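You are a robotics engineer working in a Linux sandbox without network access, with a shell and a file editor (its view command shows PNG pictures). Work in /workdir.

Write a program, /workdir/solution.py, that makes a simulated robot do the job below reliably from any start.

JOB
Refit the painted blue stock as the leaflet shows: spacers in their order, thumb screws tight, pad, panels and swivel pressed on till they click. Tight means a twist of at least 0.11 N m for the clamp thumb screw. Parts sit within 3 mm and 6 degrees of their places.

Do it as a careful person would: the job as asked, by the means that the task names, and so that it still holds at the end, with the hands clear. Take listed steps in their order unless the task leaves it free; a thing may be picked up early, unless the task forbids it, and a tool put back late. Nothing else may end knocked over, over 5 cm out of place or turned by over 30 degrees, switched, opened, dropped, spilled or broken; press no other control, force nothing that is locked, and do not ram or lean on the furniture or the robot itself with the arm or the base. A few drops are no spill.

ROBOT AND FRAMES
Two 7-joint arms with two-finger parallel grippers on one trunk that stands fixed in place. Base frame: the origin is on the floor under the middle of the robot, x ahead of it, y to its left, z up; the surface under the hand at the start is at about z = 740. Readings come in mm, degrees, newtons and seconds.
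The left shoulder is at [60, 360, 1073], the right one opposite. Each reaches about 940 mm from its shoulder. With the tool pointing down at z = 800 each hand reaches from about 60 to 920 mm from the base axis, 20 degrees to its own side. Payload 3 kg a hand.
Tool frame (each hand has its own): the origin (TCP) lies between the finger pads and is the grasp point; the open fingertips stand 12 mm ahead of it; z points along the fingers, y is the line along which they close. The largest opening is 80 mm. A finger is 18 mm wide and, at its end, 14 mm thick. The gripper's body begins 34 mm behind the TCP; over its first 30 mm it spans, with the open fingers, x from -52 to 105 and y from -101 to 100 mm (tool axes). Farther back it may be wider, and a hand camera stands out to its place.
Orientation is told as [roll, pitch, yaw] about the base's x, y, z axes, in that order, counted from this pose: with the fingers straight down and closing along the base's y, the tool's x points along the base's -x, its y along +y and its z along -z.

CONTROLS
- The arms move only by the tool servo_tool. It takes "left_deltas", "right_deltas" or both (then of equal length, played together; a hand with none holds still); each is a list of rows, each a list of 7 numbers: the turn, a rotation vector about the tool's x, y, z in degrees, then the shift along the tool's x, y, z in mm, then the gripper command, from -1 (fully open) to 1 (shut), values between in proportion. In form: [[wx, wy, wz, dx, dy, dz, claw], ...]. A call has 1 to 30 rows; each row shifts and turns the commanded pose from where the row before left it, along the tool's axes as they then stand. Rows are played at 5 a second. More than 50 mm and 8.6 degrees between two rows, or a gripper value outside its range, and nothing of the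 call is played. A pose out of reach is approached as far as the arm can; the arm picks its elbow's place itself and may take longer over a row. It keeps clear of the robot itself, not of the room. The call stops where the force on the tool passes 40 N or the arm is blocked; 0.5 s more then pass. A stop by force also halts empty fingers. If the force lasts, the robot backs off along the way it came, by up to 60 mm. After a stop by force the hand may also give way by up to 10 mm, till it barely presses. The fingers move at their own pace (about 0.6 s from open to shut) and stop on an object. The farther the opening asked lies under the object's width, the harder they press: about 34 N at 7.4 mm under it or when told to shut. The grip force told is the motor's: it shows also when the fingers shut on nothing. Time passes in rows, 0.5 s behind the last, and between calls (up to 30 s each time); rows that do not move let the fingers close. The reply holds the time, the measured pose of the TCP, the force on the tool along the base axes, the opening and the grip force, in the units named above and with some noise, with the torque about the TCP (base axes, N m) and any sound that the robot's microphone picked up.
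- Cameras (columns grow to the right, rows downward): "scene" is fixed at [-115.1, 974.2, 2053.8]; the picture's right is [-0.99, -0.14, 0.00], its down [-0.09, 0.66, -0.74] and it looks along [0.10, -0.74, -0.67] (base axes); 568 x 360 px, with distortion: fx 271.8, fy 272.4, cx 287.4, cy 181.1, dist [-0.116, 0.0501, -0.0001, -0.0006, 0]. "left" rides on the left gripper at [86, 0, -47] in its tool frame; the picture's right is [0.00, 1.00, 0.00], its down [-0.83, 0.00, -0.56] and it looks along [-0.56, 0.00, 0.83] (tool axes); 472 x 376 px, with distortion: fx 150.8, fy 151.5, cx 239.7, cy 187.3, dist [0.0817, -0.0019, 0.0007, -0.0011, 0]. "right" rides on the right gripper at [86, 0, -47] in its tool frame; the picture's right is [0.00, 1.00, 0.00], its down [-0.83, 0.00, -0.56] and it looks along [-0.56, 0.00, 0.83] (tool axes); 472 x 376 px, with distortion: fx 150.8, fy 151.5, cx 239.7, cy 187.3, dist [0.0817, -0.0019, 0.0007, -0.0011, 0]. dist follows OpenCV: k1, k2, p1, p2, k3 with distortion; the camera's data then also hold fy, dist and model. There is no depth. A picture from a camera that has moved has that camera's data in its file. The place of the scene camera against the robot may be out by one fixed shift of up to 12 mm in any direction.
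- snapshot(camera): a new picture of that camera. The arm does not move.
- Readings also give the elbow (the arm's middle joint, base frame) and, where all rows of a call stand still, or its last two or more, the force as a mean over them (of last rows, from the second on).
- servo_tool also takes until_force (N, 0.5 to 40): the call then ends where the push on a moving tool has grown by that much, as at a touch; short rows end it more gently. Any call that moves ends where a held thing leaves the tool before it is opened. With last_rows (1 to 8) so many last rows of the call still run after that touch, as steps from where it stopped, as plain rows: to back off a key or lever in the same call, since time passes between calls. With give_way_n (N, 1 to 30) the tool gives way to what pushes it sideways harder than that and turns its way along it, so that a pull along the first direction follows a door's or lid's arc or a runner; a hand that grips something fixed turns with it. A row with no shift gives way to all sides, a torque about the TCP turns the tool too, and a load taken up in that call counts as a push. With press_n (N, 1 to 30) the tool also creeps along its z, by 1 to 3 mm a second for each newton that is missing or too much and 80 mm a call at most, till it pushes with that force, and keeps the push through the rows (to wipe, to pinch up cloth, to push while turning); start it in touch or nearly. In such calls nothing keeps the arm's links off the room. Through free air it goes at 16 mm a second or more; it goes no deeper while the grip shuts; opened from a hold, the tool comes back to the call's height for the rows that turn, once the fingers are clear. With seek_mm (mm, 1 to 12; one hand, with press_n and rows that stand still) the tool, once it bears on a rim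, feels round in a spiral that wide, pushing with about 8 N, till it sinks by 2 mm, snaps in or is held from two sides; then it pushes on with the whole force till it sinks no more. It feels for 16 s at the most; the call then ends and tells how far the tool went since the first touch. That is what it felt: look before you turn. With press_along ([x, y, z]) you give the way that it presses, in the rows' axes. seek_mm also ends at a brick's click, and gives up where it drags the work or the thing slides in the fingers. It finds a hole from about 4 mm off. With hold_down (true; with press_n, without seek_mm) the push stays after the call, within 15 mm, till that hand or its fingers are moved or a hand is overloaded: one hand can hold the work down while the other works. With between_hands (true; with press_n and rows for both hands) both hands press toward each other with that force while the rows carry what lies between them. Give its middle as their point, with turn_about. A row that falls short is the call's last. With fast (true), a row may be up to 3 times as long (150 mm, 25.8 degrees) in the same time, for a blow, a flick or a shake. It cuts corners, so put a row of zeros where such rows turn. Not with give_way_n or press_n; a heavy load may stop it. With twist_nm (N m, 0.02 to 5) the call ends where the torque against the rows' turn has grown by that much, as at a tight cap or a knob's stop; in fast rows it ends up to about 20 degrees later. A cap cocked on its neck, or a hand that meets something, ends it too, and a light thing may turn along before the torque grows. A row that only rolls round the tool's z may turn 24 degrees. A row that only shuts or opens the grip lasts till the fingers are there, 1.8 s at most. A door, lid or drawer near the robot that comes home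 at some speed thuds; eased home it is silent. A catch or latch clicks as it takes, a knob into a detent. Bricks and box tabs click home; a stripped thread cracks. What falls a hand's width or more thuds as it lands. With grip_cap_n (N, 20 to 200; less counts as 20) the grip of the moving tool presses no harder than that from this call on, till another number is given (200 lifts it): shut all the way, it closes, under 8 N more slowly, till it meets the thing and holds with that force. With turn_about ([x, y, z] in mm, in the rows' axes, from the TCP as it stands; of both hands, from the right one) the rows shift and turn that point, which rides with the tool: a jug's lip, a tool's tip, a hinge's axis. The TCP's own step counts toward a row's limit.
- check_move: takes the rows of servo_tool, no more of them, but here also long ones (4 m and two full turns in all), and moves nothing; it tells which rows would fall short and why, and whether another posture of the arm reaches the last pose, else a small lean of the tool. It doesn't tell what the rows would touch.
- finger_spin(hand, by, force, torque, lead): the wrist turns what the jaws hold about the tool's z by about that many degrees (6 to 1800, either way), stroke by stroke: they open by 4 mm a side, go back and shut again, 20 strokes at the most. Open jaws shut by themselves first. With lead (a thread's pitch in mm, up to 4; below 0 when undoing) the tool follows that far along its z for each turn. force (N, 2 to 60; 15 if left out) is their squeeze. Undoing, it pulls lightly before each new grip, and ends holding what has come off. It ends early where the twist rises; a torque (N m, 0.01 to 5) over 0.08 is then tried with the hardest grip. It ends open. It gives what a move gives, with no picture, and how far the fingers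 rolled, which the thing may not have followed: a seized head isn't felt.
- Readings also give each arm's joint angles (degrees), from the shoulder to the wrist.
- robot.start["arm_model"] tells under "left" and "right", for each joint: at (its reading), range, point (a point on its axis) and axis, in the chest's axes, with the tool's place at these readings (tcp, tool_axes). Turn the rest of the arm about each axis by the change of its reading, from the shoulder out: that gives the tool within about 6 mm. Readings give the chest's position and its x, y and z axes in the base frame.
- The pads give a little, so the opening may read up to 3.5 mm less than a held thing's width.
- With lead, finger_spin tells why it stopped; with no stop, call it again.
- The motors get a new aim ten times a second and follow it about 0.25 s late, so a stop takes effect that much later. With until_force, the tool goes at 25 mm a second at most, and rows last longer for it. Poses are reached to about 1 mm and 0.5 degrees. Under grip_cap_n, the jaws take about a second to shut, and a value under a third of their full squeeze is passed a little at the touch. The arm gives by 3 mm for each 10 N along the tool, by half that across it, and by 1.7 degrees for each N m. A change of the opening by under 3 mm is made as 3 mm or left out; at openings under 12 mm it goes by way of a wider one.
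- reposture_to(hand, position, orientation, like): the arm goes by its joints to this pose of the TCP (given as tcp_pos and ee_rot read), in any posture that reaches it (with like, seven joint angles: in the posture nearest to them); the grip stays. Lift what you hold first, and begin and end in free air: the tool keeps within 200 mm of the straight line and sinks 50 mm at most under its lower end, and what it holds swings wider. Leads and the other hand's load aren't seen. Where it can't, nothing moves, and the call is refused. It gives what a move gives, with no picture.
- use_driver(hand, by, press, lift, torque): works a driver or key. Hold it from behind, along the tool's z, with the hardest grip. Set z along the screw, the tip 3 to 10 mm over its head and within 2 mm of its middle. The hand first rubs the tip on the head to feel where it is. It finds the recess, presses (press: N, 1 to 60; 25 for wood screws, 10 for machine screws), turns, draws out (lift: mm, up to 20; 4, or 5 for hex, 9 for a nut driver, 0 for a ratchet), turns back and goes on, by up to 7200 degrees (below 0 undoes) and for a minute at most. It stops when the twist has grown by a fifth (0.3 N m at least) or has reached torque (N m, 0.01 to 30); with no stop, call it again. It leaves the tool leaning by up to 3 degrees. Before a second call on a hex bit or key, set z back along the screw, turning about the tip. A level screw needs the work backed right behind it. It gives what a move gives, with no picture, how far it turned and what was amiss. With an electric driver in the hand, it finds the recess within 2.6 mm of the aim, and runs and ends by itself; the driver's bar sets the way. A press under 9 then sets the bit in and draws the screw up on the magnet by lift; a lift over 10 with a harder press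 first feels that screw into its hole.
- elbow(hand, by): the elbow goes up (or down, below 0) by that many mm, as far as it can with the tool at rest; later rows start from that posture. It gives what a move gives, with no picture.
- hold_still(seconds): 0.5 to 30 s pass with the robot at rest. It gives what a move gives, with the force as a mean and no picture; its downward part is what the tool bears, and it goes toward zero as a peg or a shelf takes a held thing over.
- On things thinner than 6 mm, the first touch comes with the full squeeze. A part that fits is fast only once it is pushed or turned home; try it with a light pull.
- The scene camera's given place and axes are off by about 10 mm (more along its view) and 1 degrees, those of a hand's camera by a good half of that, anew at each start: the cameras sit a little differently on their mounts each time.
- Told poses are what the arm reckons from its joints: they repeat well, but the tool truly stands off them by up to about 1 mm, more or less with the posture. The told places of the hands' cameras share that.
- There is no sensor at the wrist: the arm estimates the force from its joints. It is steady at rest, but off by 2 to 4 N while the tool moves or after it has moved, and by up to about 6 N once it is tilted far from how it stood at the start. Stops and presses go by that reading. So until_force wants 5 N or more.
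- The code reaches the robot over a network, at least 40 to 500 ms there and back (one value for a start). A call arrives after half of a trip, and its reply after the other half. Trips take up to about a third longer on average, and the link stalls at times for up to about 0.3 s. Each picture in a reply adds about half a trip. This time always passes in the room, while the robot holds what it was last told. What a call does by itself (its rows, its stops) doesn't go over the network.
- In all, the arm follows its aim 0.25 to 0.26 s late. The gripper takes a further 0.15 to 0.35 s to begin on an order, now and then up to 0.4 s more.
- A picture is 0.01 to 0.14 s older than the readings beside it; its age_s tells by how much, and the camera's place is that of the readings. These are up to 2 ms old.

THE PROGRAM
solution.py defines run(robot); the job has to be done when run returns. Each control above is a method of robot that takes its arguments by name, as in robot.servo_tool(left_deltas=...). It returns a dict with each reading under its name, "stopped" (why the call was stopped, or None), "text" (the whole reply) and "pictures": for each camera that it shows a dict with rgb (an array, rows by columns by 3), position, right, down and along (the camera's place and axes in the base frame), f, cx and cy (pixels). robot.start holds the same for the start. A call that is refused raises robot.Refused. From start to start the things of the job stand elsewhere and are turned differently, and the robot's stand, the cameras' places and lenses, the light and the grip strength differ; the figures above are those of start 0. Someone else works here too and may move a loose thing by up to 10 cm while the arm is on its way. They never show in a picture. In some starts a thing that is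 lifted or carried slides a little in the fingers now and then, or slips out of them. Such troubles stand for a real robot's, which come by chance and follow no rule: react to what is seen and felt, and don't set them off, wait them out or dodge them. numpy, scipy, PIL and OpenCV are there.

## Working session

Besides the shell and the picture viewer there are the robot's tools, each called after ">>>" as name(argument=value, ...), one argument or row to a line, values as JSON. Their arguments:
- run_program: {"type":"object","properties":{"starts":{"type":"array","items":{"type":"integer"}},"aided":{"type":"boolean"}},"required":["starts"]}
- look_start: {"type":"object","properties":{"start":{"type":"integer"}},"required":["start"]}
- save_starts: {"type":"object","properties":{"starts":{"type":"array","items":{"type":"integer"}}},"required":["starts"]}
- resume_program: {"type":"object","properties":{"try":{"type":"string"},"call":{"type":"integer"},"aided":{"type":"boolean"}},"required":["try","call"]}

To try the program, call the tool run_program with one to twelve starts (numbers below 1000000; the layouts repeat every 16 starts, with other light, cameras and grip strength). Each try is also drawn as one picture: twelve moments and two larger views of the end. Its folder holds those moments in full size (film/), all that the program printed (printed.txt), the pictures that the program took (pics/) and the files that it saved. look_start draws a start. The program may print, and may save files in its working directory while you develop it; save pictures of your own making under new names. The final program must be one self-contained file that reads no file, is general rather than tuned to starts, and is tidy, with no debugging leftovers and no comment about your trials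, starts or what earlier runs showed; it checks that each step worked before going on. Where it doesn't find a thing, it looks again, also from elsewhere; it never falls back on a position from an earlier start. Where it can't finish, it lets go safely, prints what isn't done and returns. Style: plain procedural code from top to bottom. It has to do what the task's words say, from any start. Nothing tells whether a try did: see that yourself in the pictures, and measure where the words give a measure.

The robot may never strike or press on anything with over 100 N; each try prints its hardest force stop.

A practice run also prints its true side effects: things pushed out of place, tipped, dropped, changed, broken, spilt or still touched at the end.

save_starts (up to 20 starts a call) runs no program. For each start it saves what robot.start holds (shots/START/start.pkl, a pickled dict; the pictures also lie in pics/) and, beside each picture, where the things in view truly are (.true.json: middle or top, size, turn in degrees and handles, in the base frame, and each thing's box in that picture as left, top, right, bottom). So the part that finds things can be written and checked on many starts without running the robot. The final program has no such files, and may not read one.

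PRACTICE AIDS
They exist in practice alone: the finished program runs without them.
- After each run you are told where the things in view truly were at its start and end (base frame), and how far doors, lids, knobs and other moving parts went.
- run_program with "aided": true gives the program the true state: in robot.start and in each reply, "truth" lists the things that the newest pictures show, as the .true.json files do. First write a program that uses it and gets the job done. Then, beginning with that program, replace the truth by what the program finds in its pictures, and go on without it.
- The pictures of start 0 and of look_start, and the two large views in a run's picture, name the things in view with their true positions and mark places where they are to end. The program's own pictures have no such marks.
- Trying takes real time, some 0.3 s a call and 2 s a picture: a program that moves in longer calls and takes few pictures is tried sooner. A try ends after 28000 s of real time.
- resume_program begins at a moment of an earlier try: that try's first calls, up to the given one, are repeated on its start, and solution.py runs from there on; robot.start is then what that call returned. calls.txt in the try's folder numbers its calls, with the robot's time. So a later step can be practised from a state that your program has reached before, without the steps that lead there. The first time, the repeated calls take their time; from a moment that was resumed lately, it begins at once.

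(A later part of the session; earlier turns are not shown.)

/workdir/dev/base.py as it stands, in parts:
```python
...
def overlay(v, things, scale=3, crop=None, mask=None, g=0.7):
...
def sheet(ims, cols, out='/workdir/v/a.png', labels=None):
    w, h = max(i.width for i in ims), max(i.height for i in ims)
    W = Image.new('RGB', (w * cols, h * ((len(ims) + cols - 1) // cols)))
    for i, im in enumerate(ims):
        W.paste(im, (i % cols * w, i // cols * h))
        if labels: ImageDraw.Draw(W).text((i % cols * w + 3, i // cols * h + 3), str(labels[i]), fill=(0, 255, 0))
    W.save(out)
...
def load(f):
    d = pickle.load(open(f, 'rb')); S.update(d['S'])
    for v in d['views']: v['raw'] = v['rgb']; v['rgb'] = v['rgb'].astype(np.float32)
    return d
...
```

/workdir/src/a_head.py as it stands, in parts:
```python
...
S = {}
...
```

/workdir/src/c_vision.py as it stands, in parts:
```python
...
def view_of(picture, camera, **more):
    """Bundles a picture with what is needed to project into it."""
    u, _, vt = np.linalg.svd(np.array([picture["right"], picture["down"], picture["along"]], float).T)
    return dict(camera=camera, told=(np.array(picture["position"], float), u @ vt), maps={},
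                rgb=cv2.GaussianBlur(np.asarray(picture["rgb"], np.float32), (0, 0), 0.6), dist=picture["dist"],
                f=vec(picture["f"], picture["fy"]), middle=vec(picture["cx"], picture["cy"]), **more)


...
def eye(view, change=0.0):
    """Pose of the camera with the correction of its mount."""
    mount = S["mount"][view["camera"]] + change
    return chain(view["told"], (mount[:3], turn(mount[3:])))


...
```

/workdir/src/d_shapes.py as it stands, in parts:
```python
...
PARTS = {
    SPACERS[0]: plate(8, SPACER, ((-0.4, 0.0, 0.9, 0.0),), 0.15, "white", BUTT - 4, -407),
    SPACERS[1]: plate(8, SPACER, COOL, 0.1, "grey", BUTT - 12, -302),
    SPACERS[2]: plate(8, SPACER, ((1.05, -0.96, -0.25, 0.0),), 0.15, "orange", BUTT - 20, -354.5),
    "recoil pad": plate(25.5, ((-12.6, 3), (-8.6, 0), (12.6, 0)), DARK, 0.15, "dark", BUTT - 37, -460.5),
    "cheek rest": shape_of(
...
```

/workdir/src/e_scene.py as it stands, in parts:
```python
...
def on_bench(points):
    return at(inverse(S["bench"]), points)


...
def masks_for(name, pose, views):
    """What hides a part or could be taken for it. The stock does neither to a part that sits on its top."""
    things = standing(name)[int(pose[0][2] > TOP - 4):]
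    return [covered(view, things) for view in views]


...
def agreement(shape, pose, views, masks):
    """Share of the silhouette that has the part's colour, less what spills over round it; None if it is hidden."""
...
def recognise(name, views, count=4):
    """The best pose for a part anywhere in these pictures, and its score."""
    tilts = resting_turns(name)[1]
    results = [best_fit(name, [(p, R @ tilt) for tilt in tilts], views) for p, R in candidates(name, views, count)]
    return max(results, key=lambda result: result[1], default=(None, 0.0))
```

```bash
cd /workdir; python3 dg.py 048; grep -v "  far " runs/048_start8/log.txt | cut -c1-200 | head -60
```

```text
048_start0 ['1195  1759 END real 954'] whit@59[h NOTHOME] whit@159[ NOTHOME] whit@189[ NOTHOME] whit@223[] grey@253[h] oran@324[h] reco@392[h] chee@537[hhhhhhhhhhhh] firs@671[Ch] seco@776[Ch] rubb@877[ !the fingers met something beside the rubber panel [refit, bring, drop_in, fetch, pick]] rubb@907[ !the fingers met something beside the rubber panel [refit, bring, drop_in, fetch, pick]] rubb@967[h] carb@1059[h] swiv@1125[hhhh]
      whi 2.8/0, gre 1.7/0, ora 2.5/0, rec 2.2/0, che 2.4/0, fir 0.7/0, sec 1.3/0, rub 0.3/0, car 1.5/0, swi 1.8/-1
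048_start1 ['1049  1504 END real 886'] whit@54[Ch] grey@185[h] oran@254[S !the orange spacer did not find its holes [refit, bring, bring_spacer, slide_in, hop]] oran@300[h] reco@402[h] chee@536[Ch] firs@644[h] seco@723[Chhh] rubb@844[h] carb@907[hhS] swiv@979[hh]
      whi 1.0/0, gre 1.0/0, ora 1.0/0, rec 0.8/0, che 0.8/0, fir 0.7/0, sec 0.3/0, rub 0.7/1, car 0.5/0, swi 1.2/-1
048_start2 [' 990  1636 END real 899'] whit@59[h] grey@157[h] oran@226[h] reco@292[h] chee@435[Ch] firs@551[M !a part has been moved [refit, look_at_seat]] firs@567[h] seco@677[Chhh] rubb@800[h] carb@858[h] swiv@925[hh]
      whi 1.2/0, gre 1.3/0, ora 1.0/0, rec 1.8/0, che 0.4/1, fir 0.3/0, sec 0.7/0, rub 0.7/0, car 0.5/0, swi 1.2/0
048_start3 [] whit@58[h] grey@155[h] oran@223[h] reco@289[h] chee@430[Chhhh] firs@555[h] seco@627[Ch] rubb@731[M !the rubber panel has been moved [refit, bring, drop_in, fetch, pick]] rubb@760[hh] carb@864[ !the carbon panel cannot be gripped for its seat [refit, bring, drop_in, fetch]] carb@892[ !the carbon panel cannot be gripped for its seat [refit, bring, drop_in, fetch]] carb@950[ !the carbon panel cannot be gripped for its seat [refit, bring, drop_in, fetch]]
      
048_start7 [' 929  1529 END real 872'] whit@58[h] grey@155[h] oran@224[h] reco@289[h] chee@432[Ch] firs@541[h] seco@617[Ch] rubb@722[hhh] carb@798[hS] swiv@870[h]
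      whi 1.0/0, gre 1.0/0, ora 1.0/0, rec 0.5/0, che 0.8/-1, fir 0.3/0, sec 0.3/0, rub 0.3/0, car 0.5/0, swi 1.2/-1
048_start8 [] whit@54[CTh] grey@177[h NOTHOME] grey@240[ !the grey spacer cannot be gripped for its seat [refit, bring, bring_spacer, fetch]] grey@266[M NOTHOME]
      
048_start9 [] whit@60[ChM !a part has been moved [refit, is_home, look_at_seat]] whit@193[MM !a part has been moved [refit, look_at_seat]] whit@238[M !a part has been moved [refit, look_at_seat]]
      
048_start10 [] whit@58[ !the left hand met something on its way down [refit, clear_zone, set_aside, rearrange, nudge] whit@106[Mh] grey@243[ !the right hand met something on its way down [refit, clear_zone, set_aside, rearrange, nudg] grey@273[ !the right hand met something on its way down [refit, clear_zone, set_aside, rearrange, nudg] grey@322[ !the right hand met something on its way down [refit, clear_zone, set_aside, rearrange, nudg]
      
  25    23 calibrated right [ 3.9 -3.8  2.9 -0.6  0.   0.5] [166.1 152.2 134.2]
  25    23    stock [  0.    0.  784.8] yaw -0.2 err [ 0.4 -0.  -0.2] yaw 0.0
  54    56 calibrated left [ 2.4  3.1 -4.1 -0.2  0.3  0.2] [152.7 135.1 113.4]
  54    56    stock [  0.    0.  785.7] yaw 0.1 err [0.6 1.5 0.7] yaw 0.0
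  54    56 PART white spacer real 23
  54    56   survey
  83    84    leaflet [186.   8.   0.] -11.9 score 0.61
  96   106    fit cheek rest score 0.43 at [-136.  -244.   770.3] yaw 174.9 tilt 3.3 | err [-0.3  0.4  0.7] true yaw 85.0 tilt 0 pics [21]
  97   106   carry cheek rest to [-120. -105.  771.] yaw -180
  97   106   pick left cheek rest cost 0.3 lean [0.4 3.3] yaw -95 at [0.8 0.  4. ] cant 0
 102   113       heard: thud
 102   115    picked w 31.2
 105   119    inhand cheek rest shift [-0.4 -0.  -1.6] turn [-0.9 -0.8  0.7] w 31.2 at [-120.5 -105.5  838.9] yaw 89.2 tilt 1.3 | err [-0.4  0.2  0.7] true yaw 0.0 tilt 2 pic 25
 109   127      feel left [ -0.  -0. -21.] went 14.8 at [-119.8 -104.3  773.6] F [1.  0.4 0.3] stop
 125   148    stock [ -0.7  -1.5 785.2] yaw -0.3 err [-0.  -1.   0.2] yaw 0.0
 137   156    fit white spacer score 0.26 at [   7.6 -407.8  771. ] yaw -0.1 tilt 0.1 | err [-0.1 -0.4  0. ] true yaw 0.0 tilt 90 pics [29]
 138   156   pick right white spacer cost 10.0 lean [ 0.  -0.1] yaw -0 at [ 0.  0. 20.] cant 0
 144   163    picked w 7.1
 149   172      feel right [ -0.  -0. -21.] went 15.0 at [  -0.3 -216.7  790.7] F [-2.7  0.7 -1.4] stop
 150   174      press right 12 at [   0.1 -216.2  790.6] F [-6.3 -2.6 11.9]
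 154   179      feel right [ 0.1 11.5  0.1] went 11.0 at [  -0.5 -203.1  803.6] F [ 0.5 -1.3  0.3] 
 155   182      feel right [ 0.1 22.   0.1] went 18.7 at [  -0.  -184.4  804.4] F [ 0.2 -6.8  0.6] 
 163   196      feel right [ 0.1 31.4  0.1] went 24.9 at [   0.6 -185.6  794.8] F [ 0.6 -2.  -1.8] stop
 177   206    stock [ -1.2   0.1 784.8] yaw -0.3 err [ 0.4 -0.4 -0.2] yaw 0.0
 177   206    fit white spacer score 0.44 at [   0.1 -171.3  783.8] yaw -0.1 tilt 0.2 | err [-0.  -0.9 -0.2] true yaw 0.0 tilt 90 pics [33]
 177   206   home white spacer
 177   206 PART grey spacer real 128
 189   214    stock [ -1.3   0.2 784.8] yaw -0.3 err [ 0.4 -0.3 -0.2] yaw 0.0
 201   222    fit grey spacer score 0.43 at [   8.1 -302.9  770.6] yaw -0.1 tilt 0.4 | err [ 0.2 -0.5 -0.4] true yaw 0.0 tilt 90 pics [39]
 202   222   pick right grey spacer cost 10.0 lean [-0.4  0.1] yaw -0 at [ 0.  0. 20.] cant 0
 207   228    picked w 7.1
 213   238      feel right [ -0.  -0. -21.] went 14.4 at [  -0.8 -214.7  790.8] F [-0.9 -0.2  0.7] stop
 214   239      press right 12 at [  -0.6 -214.4  790.8] F [-3.9 -2.4 11.6]
 217   244      feel right [ 0.1 11.5  0.1] went 12.3 at [  -1.2 -200.1  804.4] F [ 0.   1.  -2.3] 
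 218   245      feel right [ 0.1 22.   0.1] went 7.3 at [  -1.1 -192.8  804.2] F [-0.2 -0.8 -1.8] stop
 226   259      feel right [ 0.2 33.4  0.2] went 25.6 at [  -0.5 -193.2  793.9] F [-1.7 -0.8 -2.7] stop
 240   270    stock [ -0.8   0.3 785. ] yaw -0.3 err [-0.2 -0.2 -0. ] yaw 0.0
 240   270    fit grey spacer score 0.62 at [  -5.9 -176.   790.9] yaw -0.2 tilt 0.4 | err [-6.   2.4  6.9] true yaw 0.0 tilt 90 pics [43]
 240   270   NOT HOME grey spacer
 240   270 PART grey spacer real 166
 252   277    stock [ -0.7   0.3 784.8] yaw -0.3 err [-0.  -0.2 -0.2] yaw 0.0
 264   286    fit grey spacer score 0.56 at [   0.2 -179.3  783.3] yaw 0.1 tilt 0.6 | err [ 0.2 -0.9 -0.7] true yaw 0.0 tilt 90 pics [49]
 264   286 TROUBLE <run_path>.Trouble: the grey spacer cannot be gripped for its seat ['f', 'refit', 'bring', 'bring_spacer', 'fetch']
 266   289 PART grey spacer real 178
 266   289   survey
 295   312    leaflet [182.   0.   0.] -10.4 score 0.61
 295   312    MISSING ['second thumb screw']
 309   326    stock [ -0.6   0.2 785. ] yaw -0.3 err [ 0.  -0.3 -0. ] yaw 0.0
 314   335      feel right [ 0.1 20.2  0.1] went 12.3 at [   0.9 -193.2  795. ] F [ 0.8 -1.1 -0.7] stop
 328   345    stock [ -0.8   0.4 784.9] yaw -0.3 err [-0.1 -0.2 -0.1] yaw 0.0
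 328   345    fit grey spacer score 0.62 at [  -5.4 -176.1  790.6] yaw -0.3 tilt 0.6 | err [-5.4  2.4  6.6] true yaw 0.0 tilt 90 pics [62]
 328   345   NOT HOME grey spacer
 328   345 PART grey spacer real 207
 340   353    stock [ -0.8   0.4 784.8] yaw -0.3 err [-0.2 -0.1 -0.2] yaw 0.0
 352   361    fit grey spacer score 0.54 at [   0.5 -179.4  783.6] yaw 0.0 tilt 0.6 | err [ 0.4 -1.  -0.4] true yaw 0.0 tilt 90 pics [68]
 352   361 TROUBLE <run_path>.Trouble: the grey spacer cannot be gripped for its seat ['f', 'refit', 'bring', 'bring_spacer', 'fetch']
```

```bash
cd /workdir; grep "screw" runs/048_start8/log.txt | cut -c1-170 | head -8; cat > dev/t4.py <<'E'
exec(open('/workdir/dev/base.py').read())
for f in sorted(glob.glob('/workdir/runs/048_start8/fit02*.pkl')+glob.glob('/workdir/runs/048_start8/hand*.pkl')):
    d=load(f); print(f[-12:], [(on_bench(t['centre']),t['yaw'],t['tilt']) for t in d['truth'] if 'screw' in t['name']])
d=load(sorted(glob.glob('/workdir/runs/048_start8/survey*.pkl'))[0]); print(S['bench'][0])
import json
fs=sorted(glob.glob('/workdir/runs/048_start8/pics/*.png'))
print([f.split('/')[-1][:-4] for f in fs[3:30]])
ims=[Image.open(f).convert('RGB') for f in fs[17:29]]
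sheet([i.resize((354,282)) for i in ims],4,labels=[f.split('/')[-1] for f in fs[17:29]])
E
python3 dev/t4.py; sed -n 90,104p runs/048_start8/calls.txt | tr '\n' ';'
```

```text
  83    84    far first thumb screw score 0.44 at [-198.    31.3  765.2] yaw 51.7 tilt 88.1 | err [-0.   0.3 -0.2] true yaw -55.0 tilt 90 pics [14]
  83    84    far first thumb screw score 0.55 at [-167.6  166.5  766.9] yaw -129.8 tilt 87.5 | err [0.2 0.4 1.3] true yaw -6.0 tilt 90 pics [14]
  83    84    far first thumb screw score 0.17 at [228.7 167.2 761.3] yaw 167.6 tilt 70.6 | err [394.6  -2.3  -7.8] true yaw -6.0 tilt 90 pics [14]
  83    84    far second thumb screw score 0.44 at [-198.    31.3  765.2] yaw 51.7 tilt 88.1 | err [-0.   0.3 -0.2] true yaw -55.0 tilt 90 pics [14]
  83    84    far second thumb screw score 0.17 at [228.7 167.2 761.3] yaw 167.6 tilt 70.6 | err [394.6  -2.3  -7.8] true yaw -6.0 tilt 90 pics [14]
 295   312    MISSING ['second thumb screw']
 295   312    far second thumb screw score 0.18 at [228.1 167.1 760.3] yaw 173.5 tilt 75.9 | err [393.8  -5.5  -8.7] true yaw 84.0 tilt 90 pics [52]
 295   312    far second thumb screw score 0.10 at [-239.9 -115.   754.7] yaw 177.7 tilt 116.7 | err [ -95.2 -281.4   -5.7] true yaw 84.0 tilt 90 pics [52]
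8/fit021.pkl [(array([-155.39,  164.78,  765.  ]), -6.0, 90), (array([-190.62,   20.84,  765.  ]), -55.0, 90)]
8/fit029.pkl [(array([-155.38,  166.78,  766.  ]), 84.0, 90), (array([-602.93, 1075.5 ,   14.  ]), -89.0, 90)]
/hand025.pkl [(array([-155.38,  166.78,  766.  ]), 84.0, 90), (array([-602.93, 1075.5 ,   14.  ]), -89.0, 90)]
[526.65 193.47   0.  ]
['006_right', '010_right', '015_right', '019_right', '024_right', '029_right', '035_left', '040_left', '044_left', '050_left', '054_left', '059_left', '063_left', '069_left', '073_left', '078_left', '082_left', '088_right', '093_right', '097_right', '103_left', '108_left', '112_left', '116_left', '123_left', '138_right', '142_right']
90 102.7 s servo_tool;91 103.7 s servo_tool;92 103.8 s snapshot;93 103.9 s check_move;94 105.0 s servo_tool;95 106.0 s servo_tool;96 106.1 s snapshot;97 107.2 s check_move;98 109.0 s servo_tool;99 109.1 s snapshot;100 111.6 s servo_tool;101 113.3 s servo_tool;102 114.7 s servo_tool;103 116.0 s servo_tool;104 119.0 s servo_tool;
```

View /workdir/v/a.png

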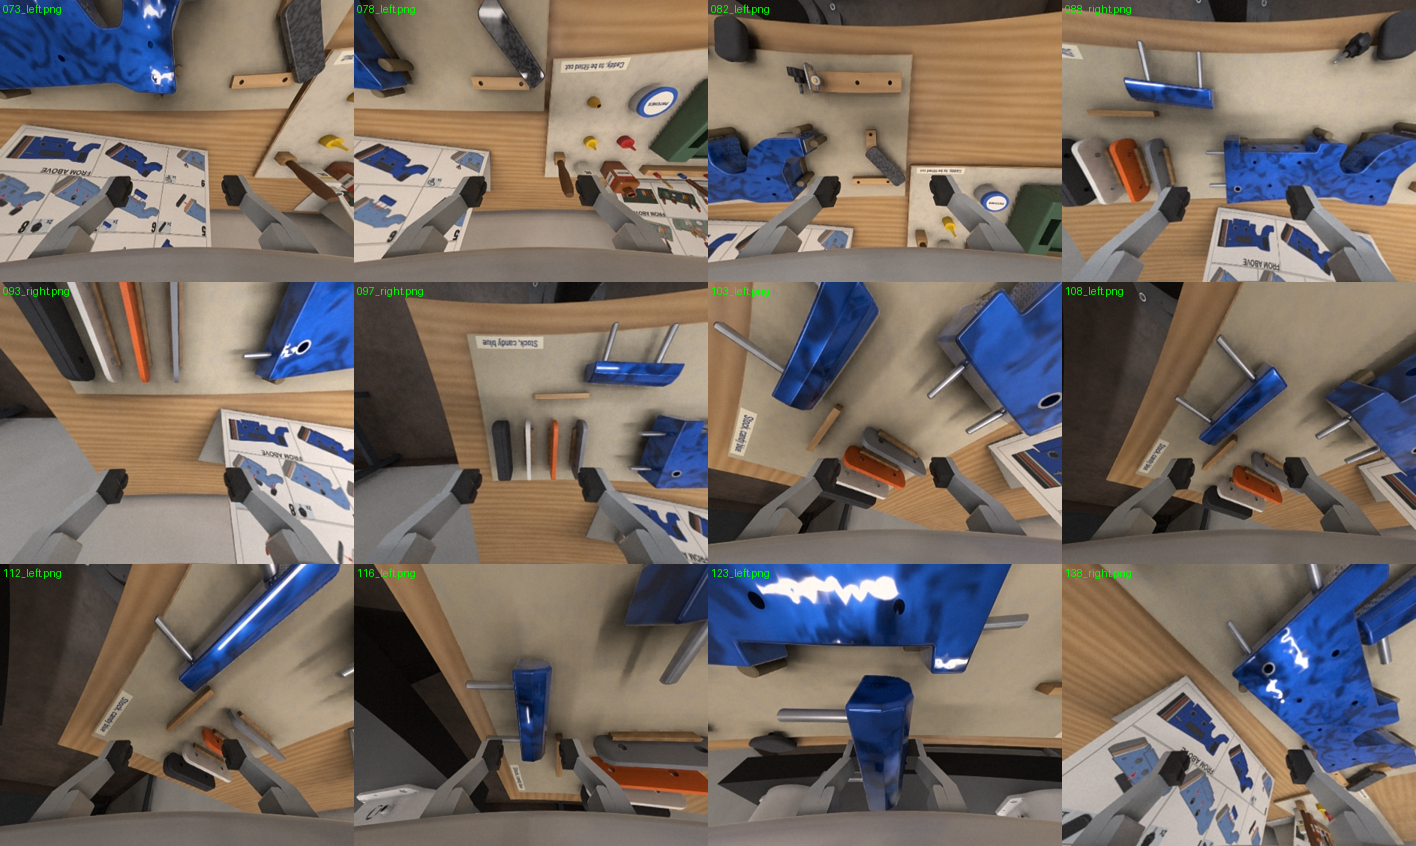

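```bash
cd /workdir; grep -E "MISSING|far (first|second|rubber|cheek)|TROUBLE" runs/048_start9/log.txt | cut -c1-170 | head -24; echo; sed -n 5,60p runs/048_start10/log.txt | grep -vE "far (carb|rub|fir|sec)" | cut -c1-210 | head -24; awk '$1>860' runs/048_start3/log.txt | grep -v " far " | cut -c1-220 | head -8
```

```text
  89    98    far cheek rest score 0.43 at [-198.2 -317.8  770.9] yaw -10.2 tilt 0.4 | err [-1.1 -0.2  0.1] true yaw -100.0 tilt 0 pics [15]
  89    98    far cheek rest score 0.19 at [-202.  -340.2  771.1] yaw -9.6 tilt 3.6 | err [ -5.  -22.3  -1.1] true yaw -100.0 tilt 0 pics [15]
  89    98    far rubber panel score 0.62 at [-195.4  349.2  753.1] yaw 66.4 tilt 19.2 | err [ 1.5 -0.2 -1.9] true yaw -21.0 tilt 20 pics [15]
  89    98    far first thumb screw score 0.28 at [-216.8  -17.4  750.5] yaw -168.2 tilt 89.1 | err [-1.3  0.  -3.6] true yaw 132.0 tilt 93 pics [15]
 191   227    MISSING ['cheek rest']
 191   227 TROUBLE <run_path>.Trouble: a part has been moved ['f', 'refit', 'is_home', 'look_at_seat']
 222   254    MISSING ['white spacer']
 222   254    far cheek rest score 0.38 at [-137.8  -80.1  770.1] yaw 0.7 tilt 1.7 | err [ 0.7 -0.2 -0.2] true yaw -90.0 tilt 0 pics [37]
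 222   254    far second thumb screw score 0.11 at [-41.6 371.9 750.3] yaw 156.4 tilt 60.9 | err [ 1.3  1.7 -8.8] true yaw -7.0 tilt 90 pics [37]
 236   272    MISSING ['cheek rest']
 236   272 TROUBLE <run_path>.Trouble: a part has been moved ['f', 'refit', 'look_at_seat']
 268   302    far cheek rest score 0.35 at [-138.4  -80.3  769.6] yaw 1.5 tilt 3.7 | err [ 0.1 -0.   0.2] true yaw -90.0 tilt 0 pics [47]
 282   320    MISSING ['cheek rest']
 282   320 TROUBLE <run_path>.Trouble: a part has been moved ['f', 'refit', 'look_at_seat']
 313   349    far cheek rest score 0.40 at [-137.5  -80.   770.1] yaw 0.4 tilt 1.2 | err [ 1.  -0.2 -0.4] true yaw -90.0 tilt 0 pics [57]
 326   363    MISSING ['cheek rest']
 326   363 TROUBLE <run_path>.Trouble: a part has been moved ['f', 'refit', 'look_at_seat']

  58    60 PART white spacer real 26
  58    60   survey
  87    87    leaflet [ 162. -140.    0.] -3.1 score 0.60
  87    87    far cheek rest score 0.61 at [-150.9 -203.8  771.6] yaw 131.5 tilt 1.4 | err [2.5 0.5 0.1] true yaw 41.0 tilt 0 pics [15]
 101   110    fit cheek rest score 0.52 at [-153.4 -203.7  771.1] yaw 131.2 tilt 0.9 | err [0.1 0.6 0.4] true yaw 41.0 tilt 0 pics [22]
 102   110   nudge cheek rest from [-151.6 -267.9  766. ] (array([ 0., -0.,  0.]), -90.09054071314988) by [ 0.1 40.   0. ]
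 104   120 TROUBLE <run_path>.Trouble: the left hand met something on its way down ['f', 'refit', 'clear_zone', 'set_aside', 'rearrange', 'f', 'nudge', 'lower']
 106   123 PART white spacer real 91
 106   123   survey
 135   148    leaflet [ 162. -140.    0.] -3.1 score 0.60
 135   148    MISSING ['cheek rest']
 135   148    far cheek rest score 0.55 at [-108.8 -240.4  770.9] yaw 133.3 tilt 0.6 | err [2.  0.3 0.1] true yaw 43.0 tilt 0 pics [25]
 147   158    fit cheek rest score 0.44 at [-108.7 -240.2  770.7] yaw 133.1 tilt 0.8 | err [ 2.1  0.6 -0. ] true yaw 43.0 tilt 0 pics [32]
 148   158   nudge cheek rest from [-125.2 -310.5  778. ] (array([ 0., -0.,  0.]), 74.90945928685014) by [10.4 38.6  0. ]
 152   173      feel right [10.4 38.6  0. ] went 39.5 at [-115.5 -272.2  777.6] F [-1.  -1.7 -0.7] 
 167   185    fit cheek rest score 0.24 at [ -98.1 -213.1  769.6] yaw -53.0 tilt 3.8 | err [ 45.1 -20.7   0.2] true yaw 37.0 tilt 0 pics [35]
 168   185   nudge cheek rest from [ -21.3 -217.   766. ] (array([ 0., -0.,  0.]), 89.90945928685016) by [-40.    0.1   0. ]
 173   196      feel right [-40.    0.1   0. ] went 40.0 at [ -61.3 -217.   766.6] F [-0.4 -1.3 -2.1] 
 188   206    stock [  2.4  -0.7 785.3] yaw -0.0 err [1.3 0.1 0.3] yaw 0.0
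 200   216    fit white spacer score 0.25 at [  12.3 -406.6  772.1] yaw 0.0 tilt 1.0 | err [1.6 1.1 1.1] true yaw 0.0 tilt 90 pics [41]
 201   216   pick right white spacer cost 10.0 lean [ 1.  -0.2] yaw 0 at [ 0.  0. 20.] cant 0
 207   223    picked w 7.3
 212   232      feel right [ -0.  -0. -21.] went 14.3 at [   4.5 -215.6  792.1] F [-1.7 -1.3  0.2] stop
 213   233      press right 12 at [   4.9 -215.5  791.9] F [-3.3 -2.9 12.5]
 864  1380    stock [  2.9   1.2 784.4] yaw -0.7 err [ 1.2  0.6 -0.6] yaw -1.0
 864  1380    fit rubber panel score 0.74 at [ 27.9  99.4 803.5] yaw -1.2 tilt 1.3 | err [ 0.2  0.8 -0.4] true yaw 89.0 tilt 0 pics [133]
 864  1380   home rubber panel
 864  1380 PART carbon panel real 795
 876  1390    stock [  2.4   0.8 784.3] yaw -0.8 err [ 0.7  0.2 -0.7] yaw -1.0
 890  1401    fit carbon panel score 0.54 at [129.1  57.3 747.2] yaw 3.1 tilt 27.1 | err [ 0.7  0.6 -0.2] true yaw -87.0 tilt 29 pics [139]
 890  1401 TROUBLE <run_path>.Trouble: the carbon panel cannot be gripped for its seat ['f', 'refit', 'bring', 'drop_in', 'fetch']
 892  1410 PART carbon panel real 817
```

```bash
cd /workdir; ls runs/048_start9/*.pkl | xargs -n1 basename | tr '\n' ' '; cat > dev/t5.py <<'E'
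exec(open('/workdir/dev/base.py').read())
import json
st=pickle.load(open('/workdir/runs/048_start9/state0284.pkl','rb')); 
d=load(sorted(glob.glob('/workdir/runs/048_start9/survey*.pkl'))[-1]); name='cheek rest'
pose,sc=recognise(name,d['views']); S['poses'][name]=pose
fs=sorted(glob.glob('/workdir/runs/048_start9/pics/*.png'))[-3:]
ims=[]
for f in fs:
    im=np.array(Image.open(f).convert('RGB')); j=json.load(open(f[:-4]+'.json'))
    v=view_of(dict(j,rgb=im),'right',raw=im)
    print(np.linalg.norm(eye(v)[0]-pose[0]), (eye(v)[0]-pose[0])[2], agreement(PARTS[name],pose,[v],masks_for(name,pose,[v])))
    ims.append(overlay(v,[(PARTS[name],pose)],scale=1))
for f in ('048_start8/fit043',):
    d=load('/workdir/runs/%s.pkl'%f)
    for v in d['views']: ims.append(overlay(v,[(PARTS[d['name']],d['result'][0])],scale=2,crop=(472,376)))
sheet(ims,3)
E
python3 dev/t5.py
```

```text
fit022.pkl fit030.pkl hand026.pkl state0060.pkl state0193.pkl state0238.pkl state0284.pkl survey021.pkl survey043.pkl survey053.pkl survey063.pkl 243.7979177114404 175.23737041946004 None
198.7349242368716 175.93927249709236 1.18011385e-05
209.17433879632216 175.59539828343225 None
```

View /workdir/v/a.png

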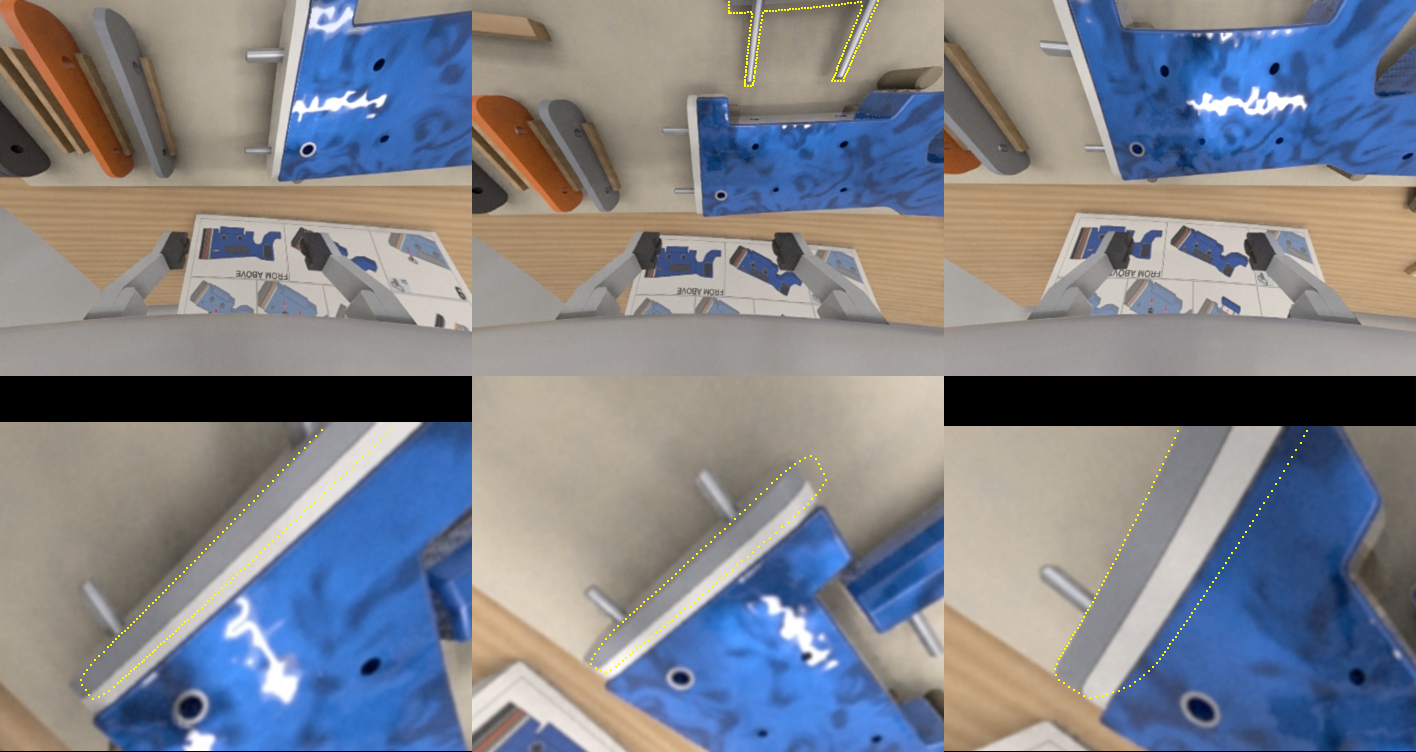

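```bash
cd /workdir && wc -l src/* && cat src/a_head* src/b_motion* src/c_vision*
```

```text
   73 src/a_head.py
  151 src/b_motion.py
  175 src/c_vision.py
  139 src/d_shapes.py
  200 src/e_scene.py
  328 src/f_plan.py
  186 src/g_look.py
  134 src/h_handle.py
  231 src/i_seat.py
  100 src/j_run.py
 1717 total
"""Refits the blue butt stock: spacers, pad, cheek rest, thumb screws, panels and swivel.

Lengths are in mm. A pose is a pair (position, rotation matrix). The bench frame has the axes of
the stock and its origin on the floor under the place where the stock is first found.
"""
import itertools
import math

import cv2
import numpy as np
from scipy.spatial.transform import Rotation

X, Y, Z = np.eye(3)
DOWN = np.diag([-1.0, 1.0, -1.0])
HANDS = ("left", "right")
SIDE = {"left": 1.0, "right": -1.0}
S = {}


class Trouble(Exception):
    """A step did not work; it may be tried again."""


# ---------------------------------------------------------------- geometry

def vec(*values):
    return np.array(values, float)


def unit(v):
    return v / np.linalg.norm(v)


def turn(vector):
    """Rotation matrix of a rotation vector given in degrees."""
    return Rotation.from_rotvec(np.radians(vector)).as_matrix()


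def angle_of(R):
    return np.degrees(Rotation.from_matrix(R).as_rotvec())


def heading(v):
    return math.degrees(math.atan2(v[1], v[0]))


def wrap(angle):
    return (angle + 180.0) % 360.0 - 180.0


def upright(yaw=0.0, roll=0.0, pitch=0.0):
    """Tool pointing down with this yaw, then leant about the x and the y axis."""
    return turn(vec(roll, pitch, 0)) @ turn(yaw * Z) @ DOWN


def lean_and_yaw(R):
    """Splits a tool rotation into a lean (rotation vector) and a yaw."""
    axis = np.cross(-Z, R[:, 2])
    size = np.linalg.norm(axis)
    lean = axis / max(size, 1e-9) * math.degrees(math.atan2(size, -R[2, 2]))
    return lean, heading((turn(-lean) @ R @ DOWN)[:, 0])


def at(pose, points):
    return pose[0] + np.asarray(points, float) @ pose[1].T


def chain(a, b):
    return at(a, b[0]), a[1] @ b[1]


def inverse(pose):
    return -pose[1].T @ pose[0], pose[1].T


# ---------------------------------------------------------------- moving the arms

STIFFNESS = 2.2


def call(name, **arguments):
    S["reply"] = getattr(S["robot"], name)(**arguments)
    S["clicks"] += any(line.startswith("heard") and ("snap" in line or "click" in line)
                       for line in S["reply"]["text"].split("\n"))
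    return S["reply"]


def tool(hand):
    reply = S["reply"]
    R = Rotation.from_euler("xyz", reply[hand + "_ee_rot"], degrees=True).as_matrix()
    return np.array(reply[hand + "_tcp_pos"], float), R @ DOWN


def force(hand):
    return np.array(S["reply"][hand + "_ft_force"], float)


def opening(hand):
    return S["reply"][hand + "_grip_width"]


def other(hand):
    return HANDS[hand == "left"]


def take_pose_as_aim(hand):
    S["command"][hand] = S["aim"][hand] = tool(hand)


def row(hand, spin=(0, 0, 0), shift=(0, 0, 0)):
    return [*map(float, spin), *map(float, shift), float(np.clip(1 - S["jaws"][hand] / 40, -1, 1))]


def rows_between(hand, start, end, step, spin=8.0):
    whole = angle_of(start[1].T @ end[1])
    count = max(1, math.ceil(max(np.linalg.norm(end[0] - start[0]) / step, np.linalg.norm(whole) / spin)))
    shift = (end[0] - start[0]) / count
    return [row(hand, whole / count, (start[1] @ turn(whole * i / count)).T @ shift) for i in range(count)]


def move(hand, p, R=None, jaws=None, step=45.0, guard=None, rest=0, via=()):
    """Moves along straight lines; with guard it ends at a touch. Returns whether it was stopped."""
    start = S["command"][hand]
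    p = np.asarray(p, float)
    R = S["aim"][hand][1] if R is None else R
    if jaws is not None:
        S["jaws"][hand] = jaws
    poses = [start, *via, (p, R)]
    rows = [r for a, b in zip(poses, poses[1:]) for r in rows_between(hand, a, b, step)] + [row(hand)] * rest
    extra = {"until_force": guard} if guard else {}
    for first in range(0, len(rows), 30):
        stopped = call("servo_tool", **{hand + "_deltas": rows[first:first + 30]}, **extra)["stopped"]
        if stopped:
            break
    now = tool(hand)
    if stopped:
        way = p - start[0]
        gentle = guard and "changed by" in stopped and not via and np.linalg.norm(angle_of(start[1].T @ R)) < 1.5
        reached = start[0] + way * ((now[0] - start[0]) @ way) / max(way @ way, 1e-9)
        S["command"][hand] = (reached, R) if gentle else now
        S["aim"][hand] = (S["command"][hand][0], R if gentle else now[1])
        return True
    miss, twist = now[0] - p, angle_of(R.T @ now[1])
    far = np.linalg.norm(miss) > 1.5 or np.linalg.norm(twist) > 1.5
    share = 1.0 if far else 0.5
    S["command"][hand] = (p + share * miss, R @ turn(share * twist))
    S["aim"][hand] = (p, R)
    return False


def shift(hand, by, **options):
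    return move(hand, S["aim"][hand][0] + by, **options)


def settle(hand, p, R=None, **options):
    """Moves, then corrects the small miss that is left. Returns whether it was stopped."""
    stopped = move(hand, p, R, **options)
    for _ in range(4):
        now = tool(hand)
        twist = np.linalg.norm(angle_of(S["aim"][hand][1].T @ now[1]))
        if stopped or (np.abs(now[0] - p).max() < 0.45 and twist < 0.35):
            break
        stopped = move(hand, p, guard=options.get("guard"))
    return stopped


def feel(hand, by, limit=5.0, step=1.5):
    """Creeps on until a touch; the aim then lies where the tool has got to. Returns how far that is."""
    start, R = S["aim"][hand]
    shift(hand, by, step=step, guard=limit)
    went = (tool(hand)[0] - start) @ unit(by)
    S["aim"][hand] = (start + went * unit(by), R)
    return went


def press(hand, way, newtons, **options):
    R = S["aim"][hand][1]
    call("servo_tool", **{hand + "_deltas": [row(hand)] * 3}, press_n=newtons,
         press_along=[float(v) for v in R.T @ way], **options)
    S["aim"][hand] = (tool(hand)[0], R)
    S["command"][hand] = (tool(hand)[0] + way * newtons / STIFFNESS, R)


def shift_both(left, right, step=3.0):
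    count = max(1, math.ceil(max(np.linalg.norm(left), np.linalg.norm(right)) / step))
    rows = {}
    for hand, by in zip(HANDS, (left, right)):
        p, R = S["command"][hand]
        rows[hand + "_deltas"] = [row(hand, shift=R.T @ by / count)] * count + [row(hand)] * 2
        S["command"][hand] = S["aim"][hand] = (p + by, R)
    if call("servo_tool", **rows)["stopped"]:
        raise Trouble("the two hands were stopped")


def both_places():
    return np.array([tool(hand)[0] for hand in HANDS])


def both_forces():
    return np.array([force(hand) for hand in HANDS])


def settle_both(goals, across):
    """Brings both hands to their goals and leaves their squeeze, along across, as it is."""
    for attempt in range(5):
        misses = goals - both_places()
        misses += np.outer((misses @ across).mean() - misses @ across, across)
        if attempt and np.abs(misses).max() < 0.45:
            break
        shift_both(*misses)


def grip(hand, jaws):
    S["jaws"][hand] = jaws
    call("servo_tool", **{hand + "_deltas": [row(hand)]})
    return opening(hand)


def check_grip(hand):
    if hand in S["held"]:
        name, _, width, _ = S["held"][hand]
        if "left the tool" in (S["reply"]["stopped"] or "") or abs(opening(hand) - width) > 3:
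            S["held"][hand][2] = math.inf
            raise Trouble("the %s has slipped" % name)


# ---------------------------------------------------------------- pictures and silhouette fitting

def view_of(picture, camera, **more):
    """Bundles a picture with what is needed to project into it."""
    u, _, vt = np.linalg.svd(np.array([picture["right"], picture["down"], picture["along"]], float).T)
    return dict(camera=camera, told=(np.array(picture["position"], float), u @ vt), maps={},
                rgb=cv2.GaussianBlur(np.asarray(picture["rgb"], np.float32), (0, 0), 0.6), dist=picture["dist"],
                f=vec(picture["f"], picture["fy"]), middle=vec(picture["cx"], picture["cy"]), **more)


def snap(hand):
    picture = S["robot"].snapshot(camera=hand)["pictures"][hand]
    return view_of(picture, hand, tool=tool(hand), jaws=opening(hand))


def eye(view, change=0.0):
    """Pose of the camera with the correction of its mount."""
    mount = S["mount"][view["camera"]] + change
    return chain(view["told"], (mount[:3], turn(mount[3:])))


def pixels(view, local):
    """Pixel places of points given in the camera's axes."""
    flat = local[..., :2] / np.maximum(local[..., 2:], 1.0)
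    x, y = flat[..., 0], flat[..., 1]
    k1, k2, p1, p2 = view["dist"][:4]
    r2 = np.minimum(x * x + y * y, 6.0)
    gain = 1 + k1 * r2 + k2 * r2 * r2
    bent = [x * gain + 2 * p1 * x * y + p2 * (r2 + 2 * x * x), y * gain + p1 * (r2 + 2 * y * y) + 2 * p2 * x * y]
    return np.stack(bent, -1) * view["f"] + view["middle"]


def project(view, points):
    return pixels(view, at(inverse(eye(view)), points))


def sample(image, uv, outside=0.0):
    uv = np.clip(uv, -50, 2000).astype(np.float32).reshape(-1, uv.shape[-2], 2)
    return cv2.remap(image, uv, None, cv2.INTER_LINEAR, borderValue=outside)


def tint(view, mixes):
    """One-channel picture in which a thing of this colour is bright."""
    if mixes not in view["maps"]:
        colours, table = view["rgb"] / S["white"][view["camera"]], np.array(mixes)
        view["maps"][mixes] = (colours @ table[:, :3].T + table[:, 3]).min(2).astype(np.float32)
    return view["maps"][mixes]


def along_edges(view, corners, seen_from, spacing=3.0):
    """Evenly spaced points on a closed polygon, with the edge that each lies on."""
    following = np.roll(corners, -1, 0)
    uv = np.clip(pixels(view, at(seen_from, corners)), -300, 800)
    ends = np.concatenate([[0], np.cumsum(np.linalg.norm(np.roll(uv, -1, 0) - uv, axis=1))])
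    steps = np.linspace(0, ends[-1], max(8, int(ends[-1] / spacing)), endpoint=False)
    edge = np.clip(np.searchsorted(ends, steps, "right") - 1, 0, len(corners) - 1)
    share = (steps - ends[edge]) / np.maximum(np.diff(ends)[edge], 1e-9)
    way = following[edge] - corners[edge]
    return corners[edge] + share[:, None] * way, way


def hull_of(view, piece, seen_from):
    """Points on the silhouette of a convex piece, with their edge directions."""
    local = at(seen_from, piece)
    flat = local[:, :2] / np.maximum(local[:, 2:], 1.0)
    order = cv2.convexHull(flat.astype(np.float32), returnPoints=False)[:, 0]
    return along_edges(view, piece[order], seen_from)


def paint(view, mask, pieces, pose):
    seen_from = chain(inverse(eye(view)), pose)
    for piece in pieces:
        if at(seen_from, piece)[:, 2].max() > 5:
            uv = pixels(view, at(seen_from, hull_of(view, piece, seen_from)[0]))
            cv2.fillPoly(mask, [np.round(np.clip(uv, -3000, 3000) * 8).astype(np.int32)], 1, shift=3)
    return mask


def covered(view, things=()):
    """Mask of what the hand's own fingers and the given (shape, pose) pairs hide."""
    if "fingers" not in view["maps"]:
        mask = np.zeros(view["rgb"].shape[:2], np.uint8)
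        if "tool" in view:
            paint(view, mask, finger_pieces(view["jaws"]), view["tool"])
            mask[GRIPPER_ROW:] = 1
        view["maps"]["fingers"] = mask
    mask = view["maps"]["fingers"].copy()
    for shape, pose in things:
        paint(view, mask, shape["pieces"], pose)
    return cv2.dilate(mask, np.ones((5, 5), np.uint8))


def contour(view, shape, pose, hidden):
    """Visible silhouette points in the shape's axes, their pixels and their outward normals."""
    seen_from = chain(inverse(eye(view)), pose)
    own = np.zeros_like(hidden)
    if "outline" in shape:
        points, ways = along_edges(view, shape["outline"], seen_from)
        sight = points - inverse(seen_from)[0]
        sight /= np.linalg.norm(sight, axis=1, keepdims=True)
        facing_away = (np.cross(Z, ways) * sight).sum(1) / np.linalg.norm(ways, axis=1) > 0.03
        points, ways = points[facing_away], ways[facing_away]
    else:
        points, ways = map(np.concatenate, zip(*(hull_of(view, piece, seen_from) for piece in shape["pieces"])))
        paint(view, own, shape["pieces"], pose)
    local = at(seen_from, points)
    uv = pixels(view, local)
    tangent = pixels(view, at(seen_from, points + 0.01 * ways)) - uv
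    normal = tangent[:, ::-1] * vec(1, -1) / np.maximum(np.linalg.norm(tangent, axis=1, keepdims=True), 1e-9)
    if not len(uv):
        return points, uv, normal
    free = (sample(hidden, uv + 2 * normal, 1)[0] + sample(hidden, uv - 2 * normal, 1)[0] == 0) & (local[:, 2] > 15)
    free &= sample(own, uv + 2 * normal)[0] == 0
    return points[free], uv[free], normal[free]


def find_edges(image, uv, normal, reach):
    """Offset and strength of the steepest fall of brightness along each normal."""
    steps = np.arange(-math.ceil(2 * reach) - 3, math.ceil(2 * reach) + 4) * 0.5
    line = uv[:, None] + steps[:, None] * normal[:, None]
    side = normal[:, None, ::-1] * vec(1, -1)
    profile = sum(sample(image, line + k * side, np.nan) for k in (-1, 0, 1)) / 3
    fall = np.nan_to_num(profile[:, :-4] - profile[:, 4:])
    steps, inner = steps[3:-3], fall[:, 1:-1]
    peak = (inner >= fall[:, :-2]) & (inner > fall[:, 2:])
    best = np.argmax(inner * peak * np.exp(-0.5 * (steps / reach) ** 2), axis=1)
    rows = np.arange(len(uv))
    before, top, after = (fall[rows, best + k] for k in range(3))
    fine = 0.25 * (before - after) / np.minimum(before - 2 * top + after, -1e-6)
    return steps[best] + np.clip(fine, -0.5, 0.5), np.maximum(top, 0) * peak[rows, best]


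def nudged(pose, change):
    return pose[0] + change[:3], turn(change[3:6]) @ pose[1]


def fit(shape, pose, views, masks, play, reaches=(6, 4, 2.5, 1.5, 1.5), mount_play=0.0):
    """Moves a shape until its silhouette lies on the edges in the views.

    play holds the expected errors of the pose (shift, then turn, along the base axes); with
    mount_play the camera's mount is corrected as well. Returns the pose and the share of the
    silhouette that found an edge.
    """
    play = np.concatenate([play, [0.3], mount_play * vec(1, 1, 1, 0.12, 0.12, 0.12)])
    loose = np.flatnonzero(play)
    total, support = np.zeros(13), 0.0
    for reach in reaches:
        slopes, misses, weights = [], [], []
        for view, mask in zip(views, masks):
            points, uv, normal = contour(view, shape, pose, mask)
            if len(points) < 4:
                continue
            offset, strength = find_edges(tint(view, shape["tint"]), uv, normal, reach)
            local = at(inverse(eye(view)), at(pose, points))
            slope = np.stack([((pixels(view, local + 0.05 * axis) - uv) * normal).sum(1) for axis in (X, Y, Z)], 1) / 0.05
            world = slope @ eye(view)[1].T
            slopes.append(np.hstack([world, np.radians(np.cross(points @ pose[1].T, world)), np.ones((len(uv), 1)),
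                                     -slope, np.radians(np.cross(slope, local))]))
            misses.append(offset - total[6])
            weights.append(np.clip(strength / shape["contrast"], 0, 1) ** 2)
        if not slopes:
            return pose, 0.0
        slopes, misses, weights = np.vstack(slopes)[:, loose], np.concatenate(misses), np.concatenate(weights)
        change = np.zeros(13)
        for scale in (reach, reach / 2, reach / 4, reach / 4):
            trust = weights / (1 + ((misses - slopes @ change[loose]) / scale) ** 2)
            normal_matrix = slopes.T @ (slopes * trust[:, None]) + np.diag(play[loose] ** -2.0)
            change[loose] = np.linalg.solve(normal_matrix, slopes.T @ (trust * misses) - total[loose] / play[loose] ** 2)
        pose, total = nudged(pose, change), total + change
        if mount_play:
            S["mount"][views[0]["camera"]] = S["mount"][views[0]["camera"]] + change[7:]
        support = np.mean(np.sqrt(weights) * np.exp(-0.5 * ((misses - slopes @ change[loose]) / 0.7) ** 2))
    return pose, support
```

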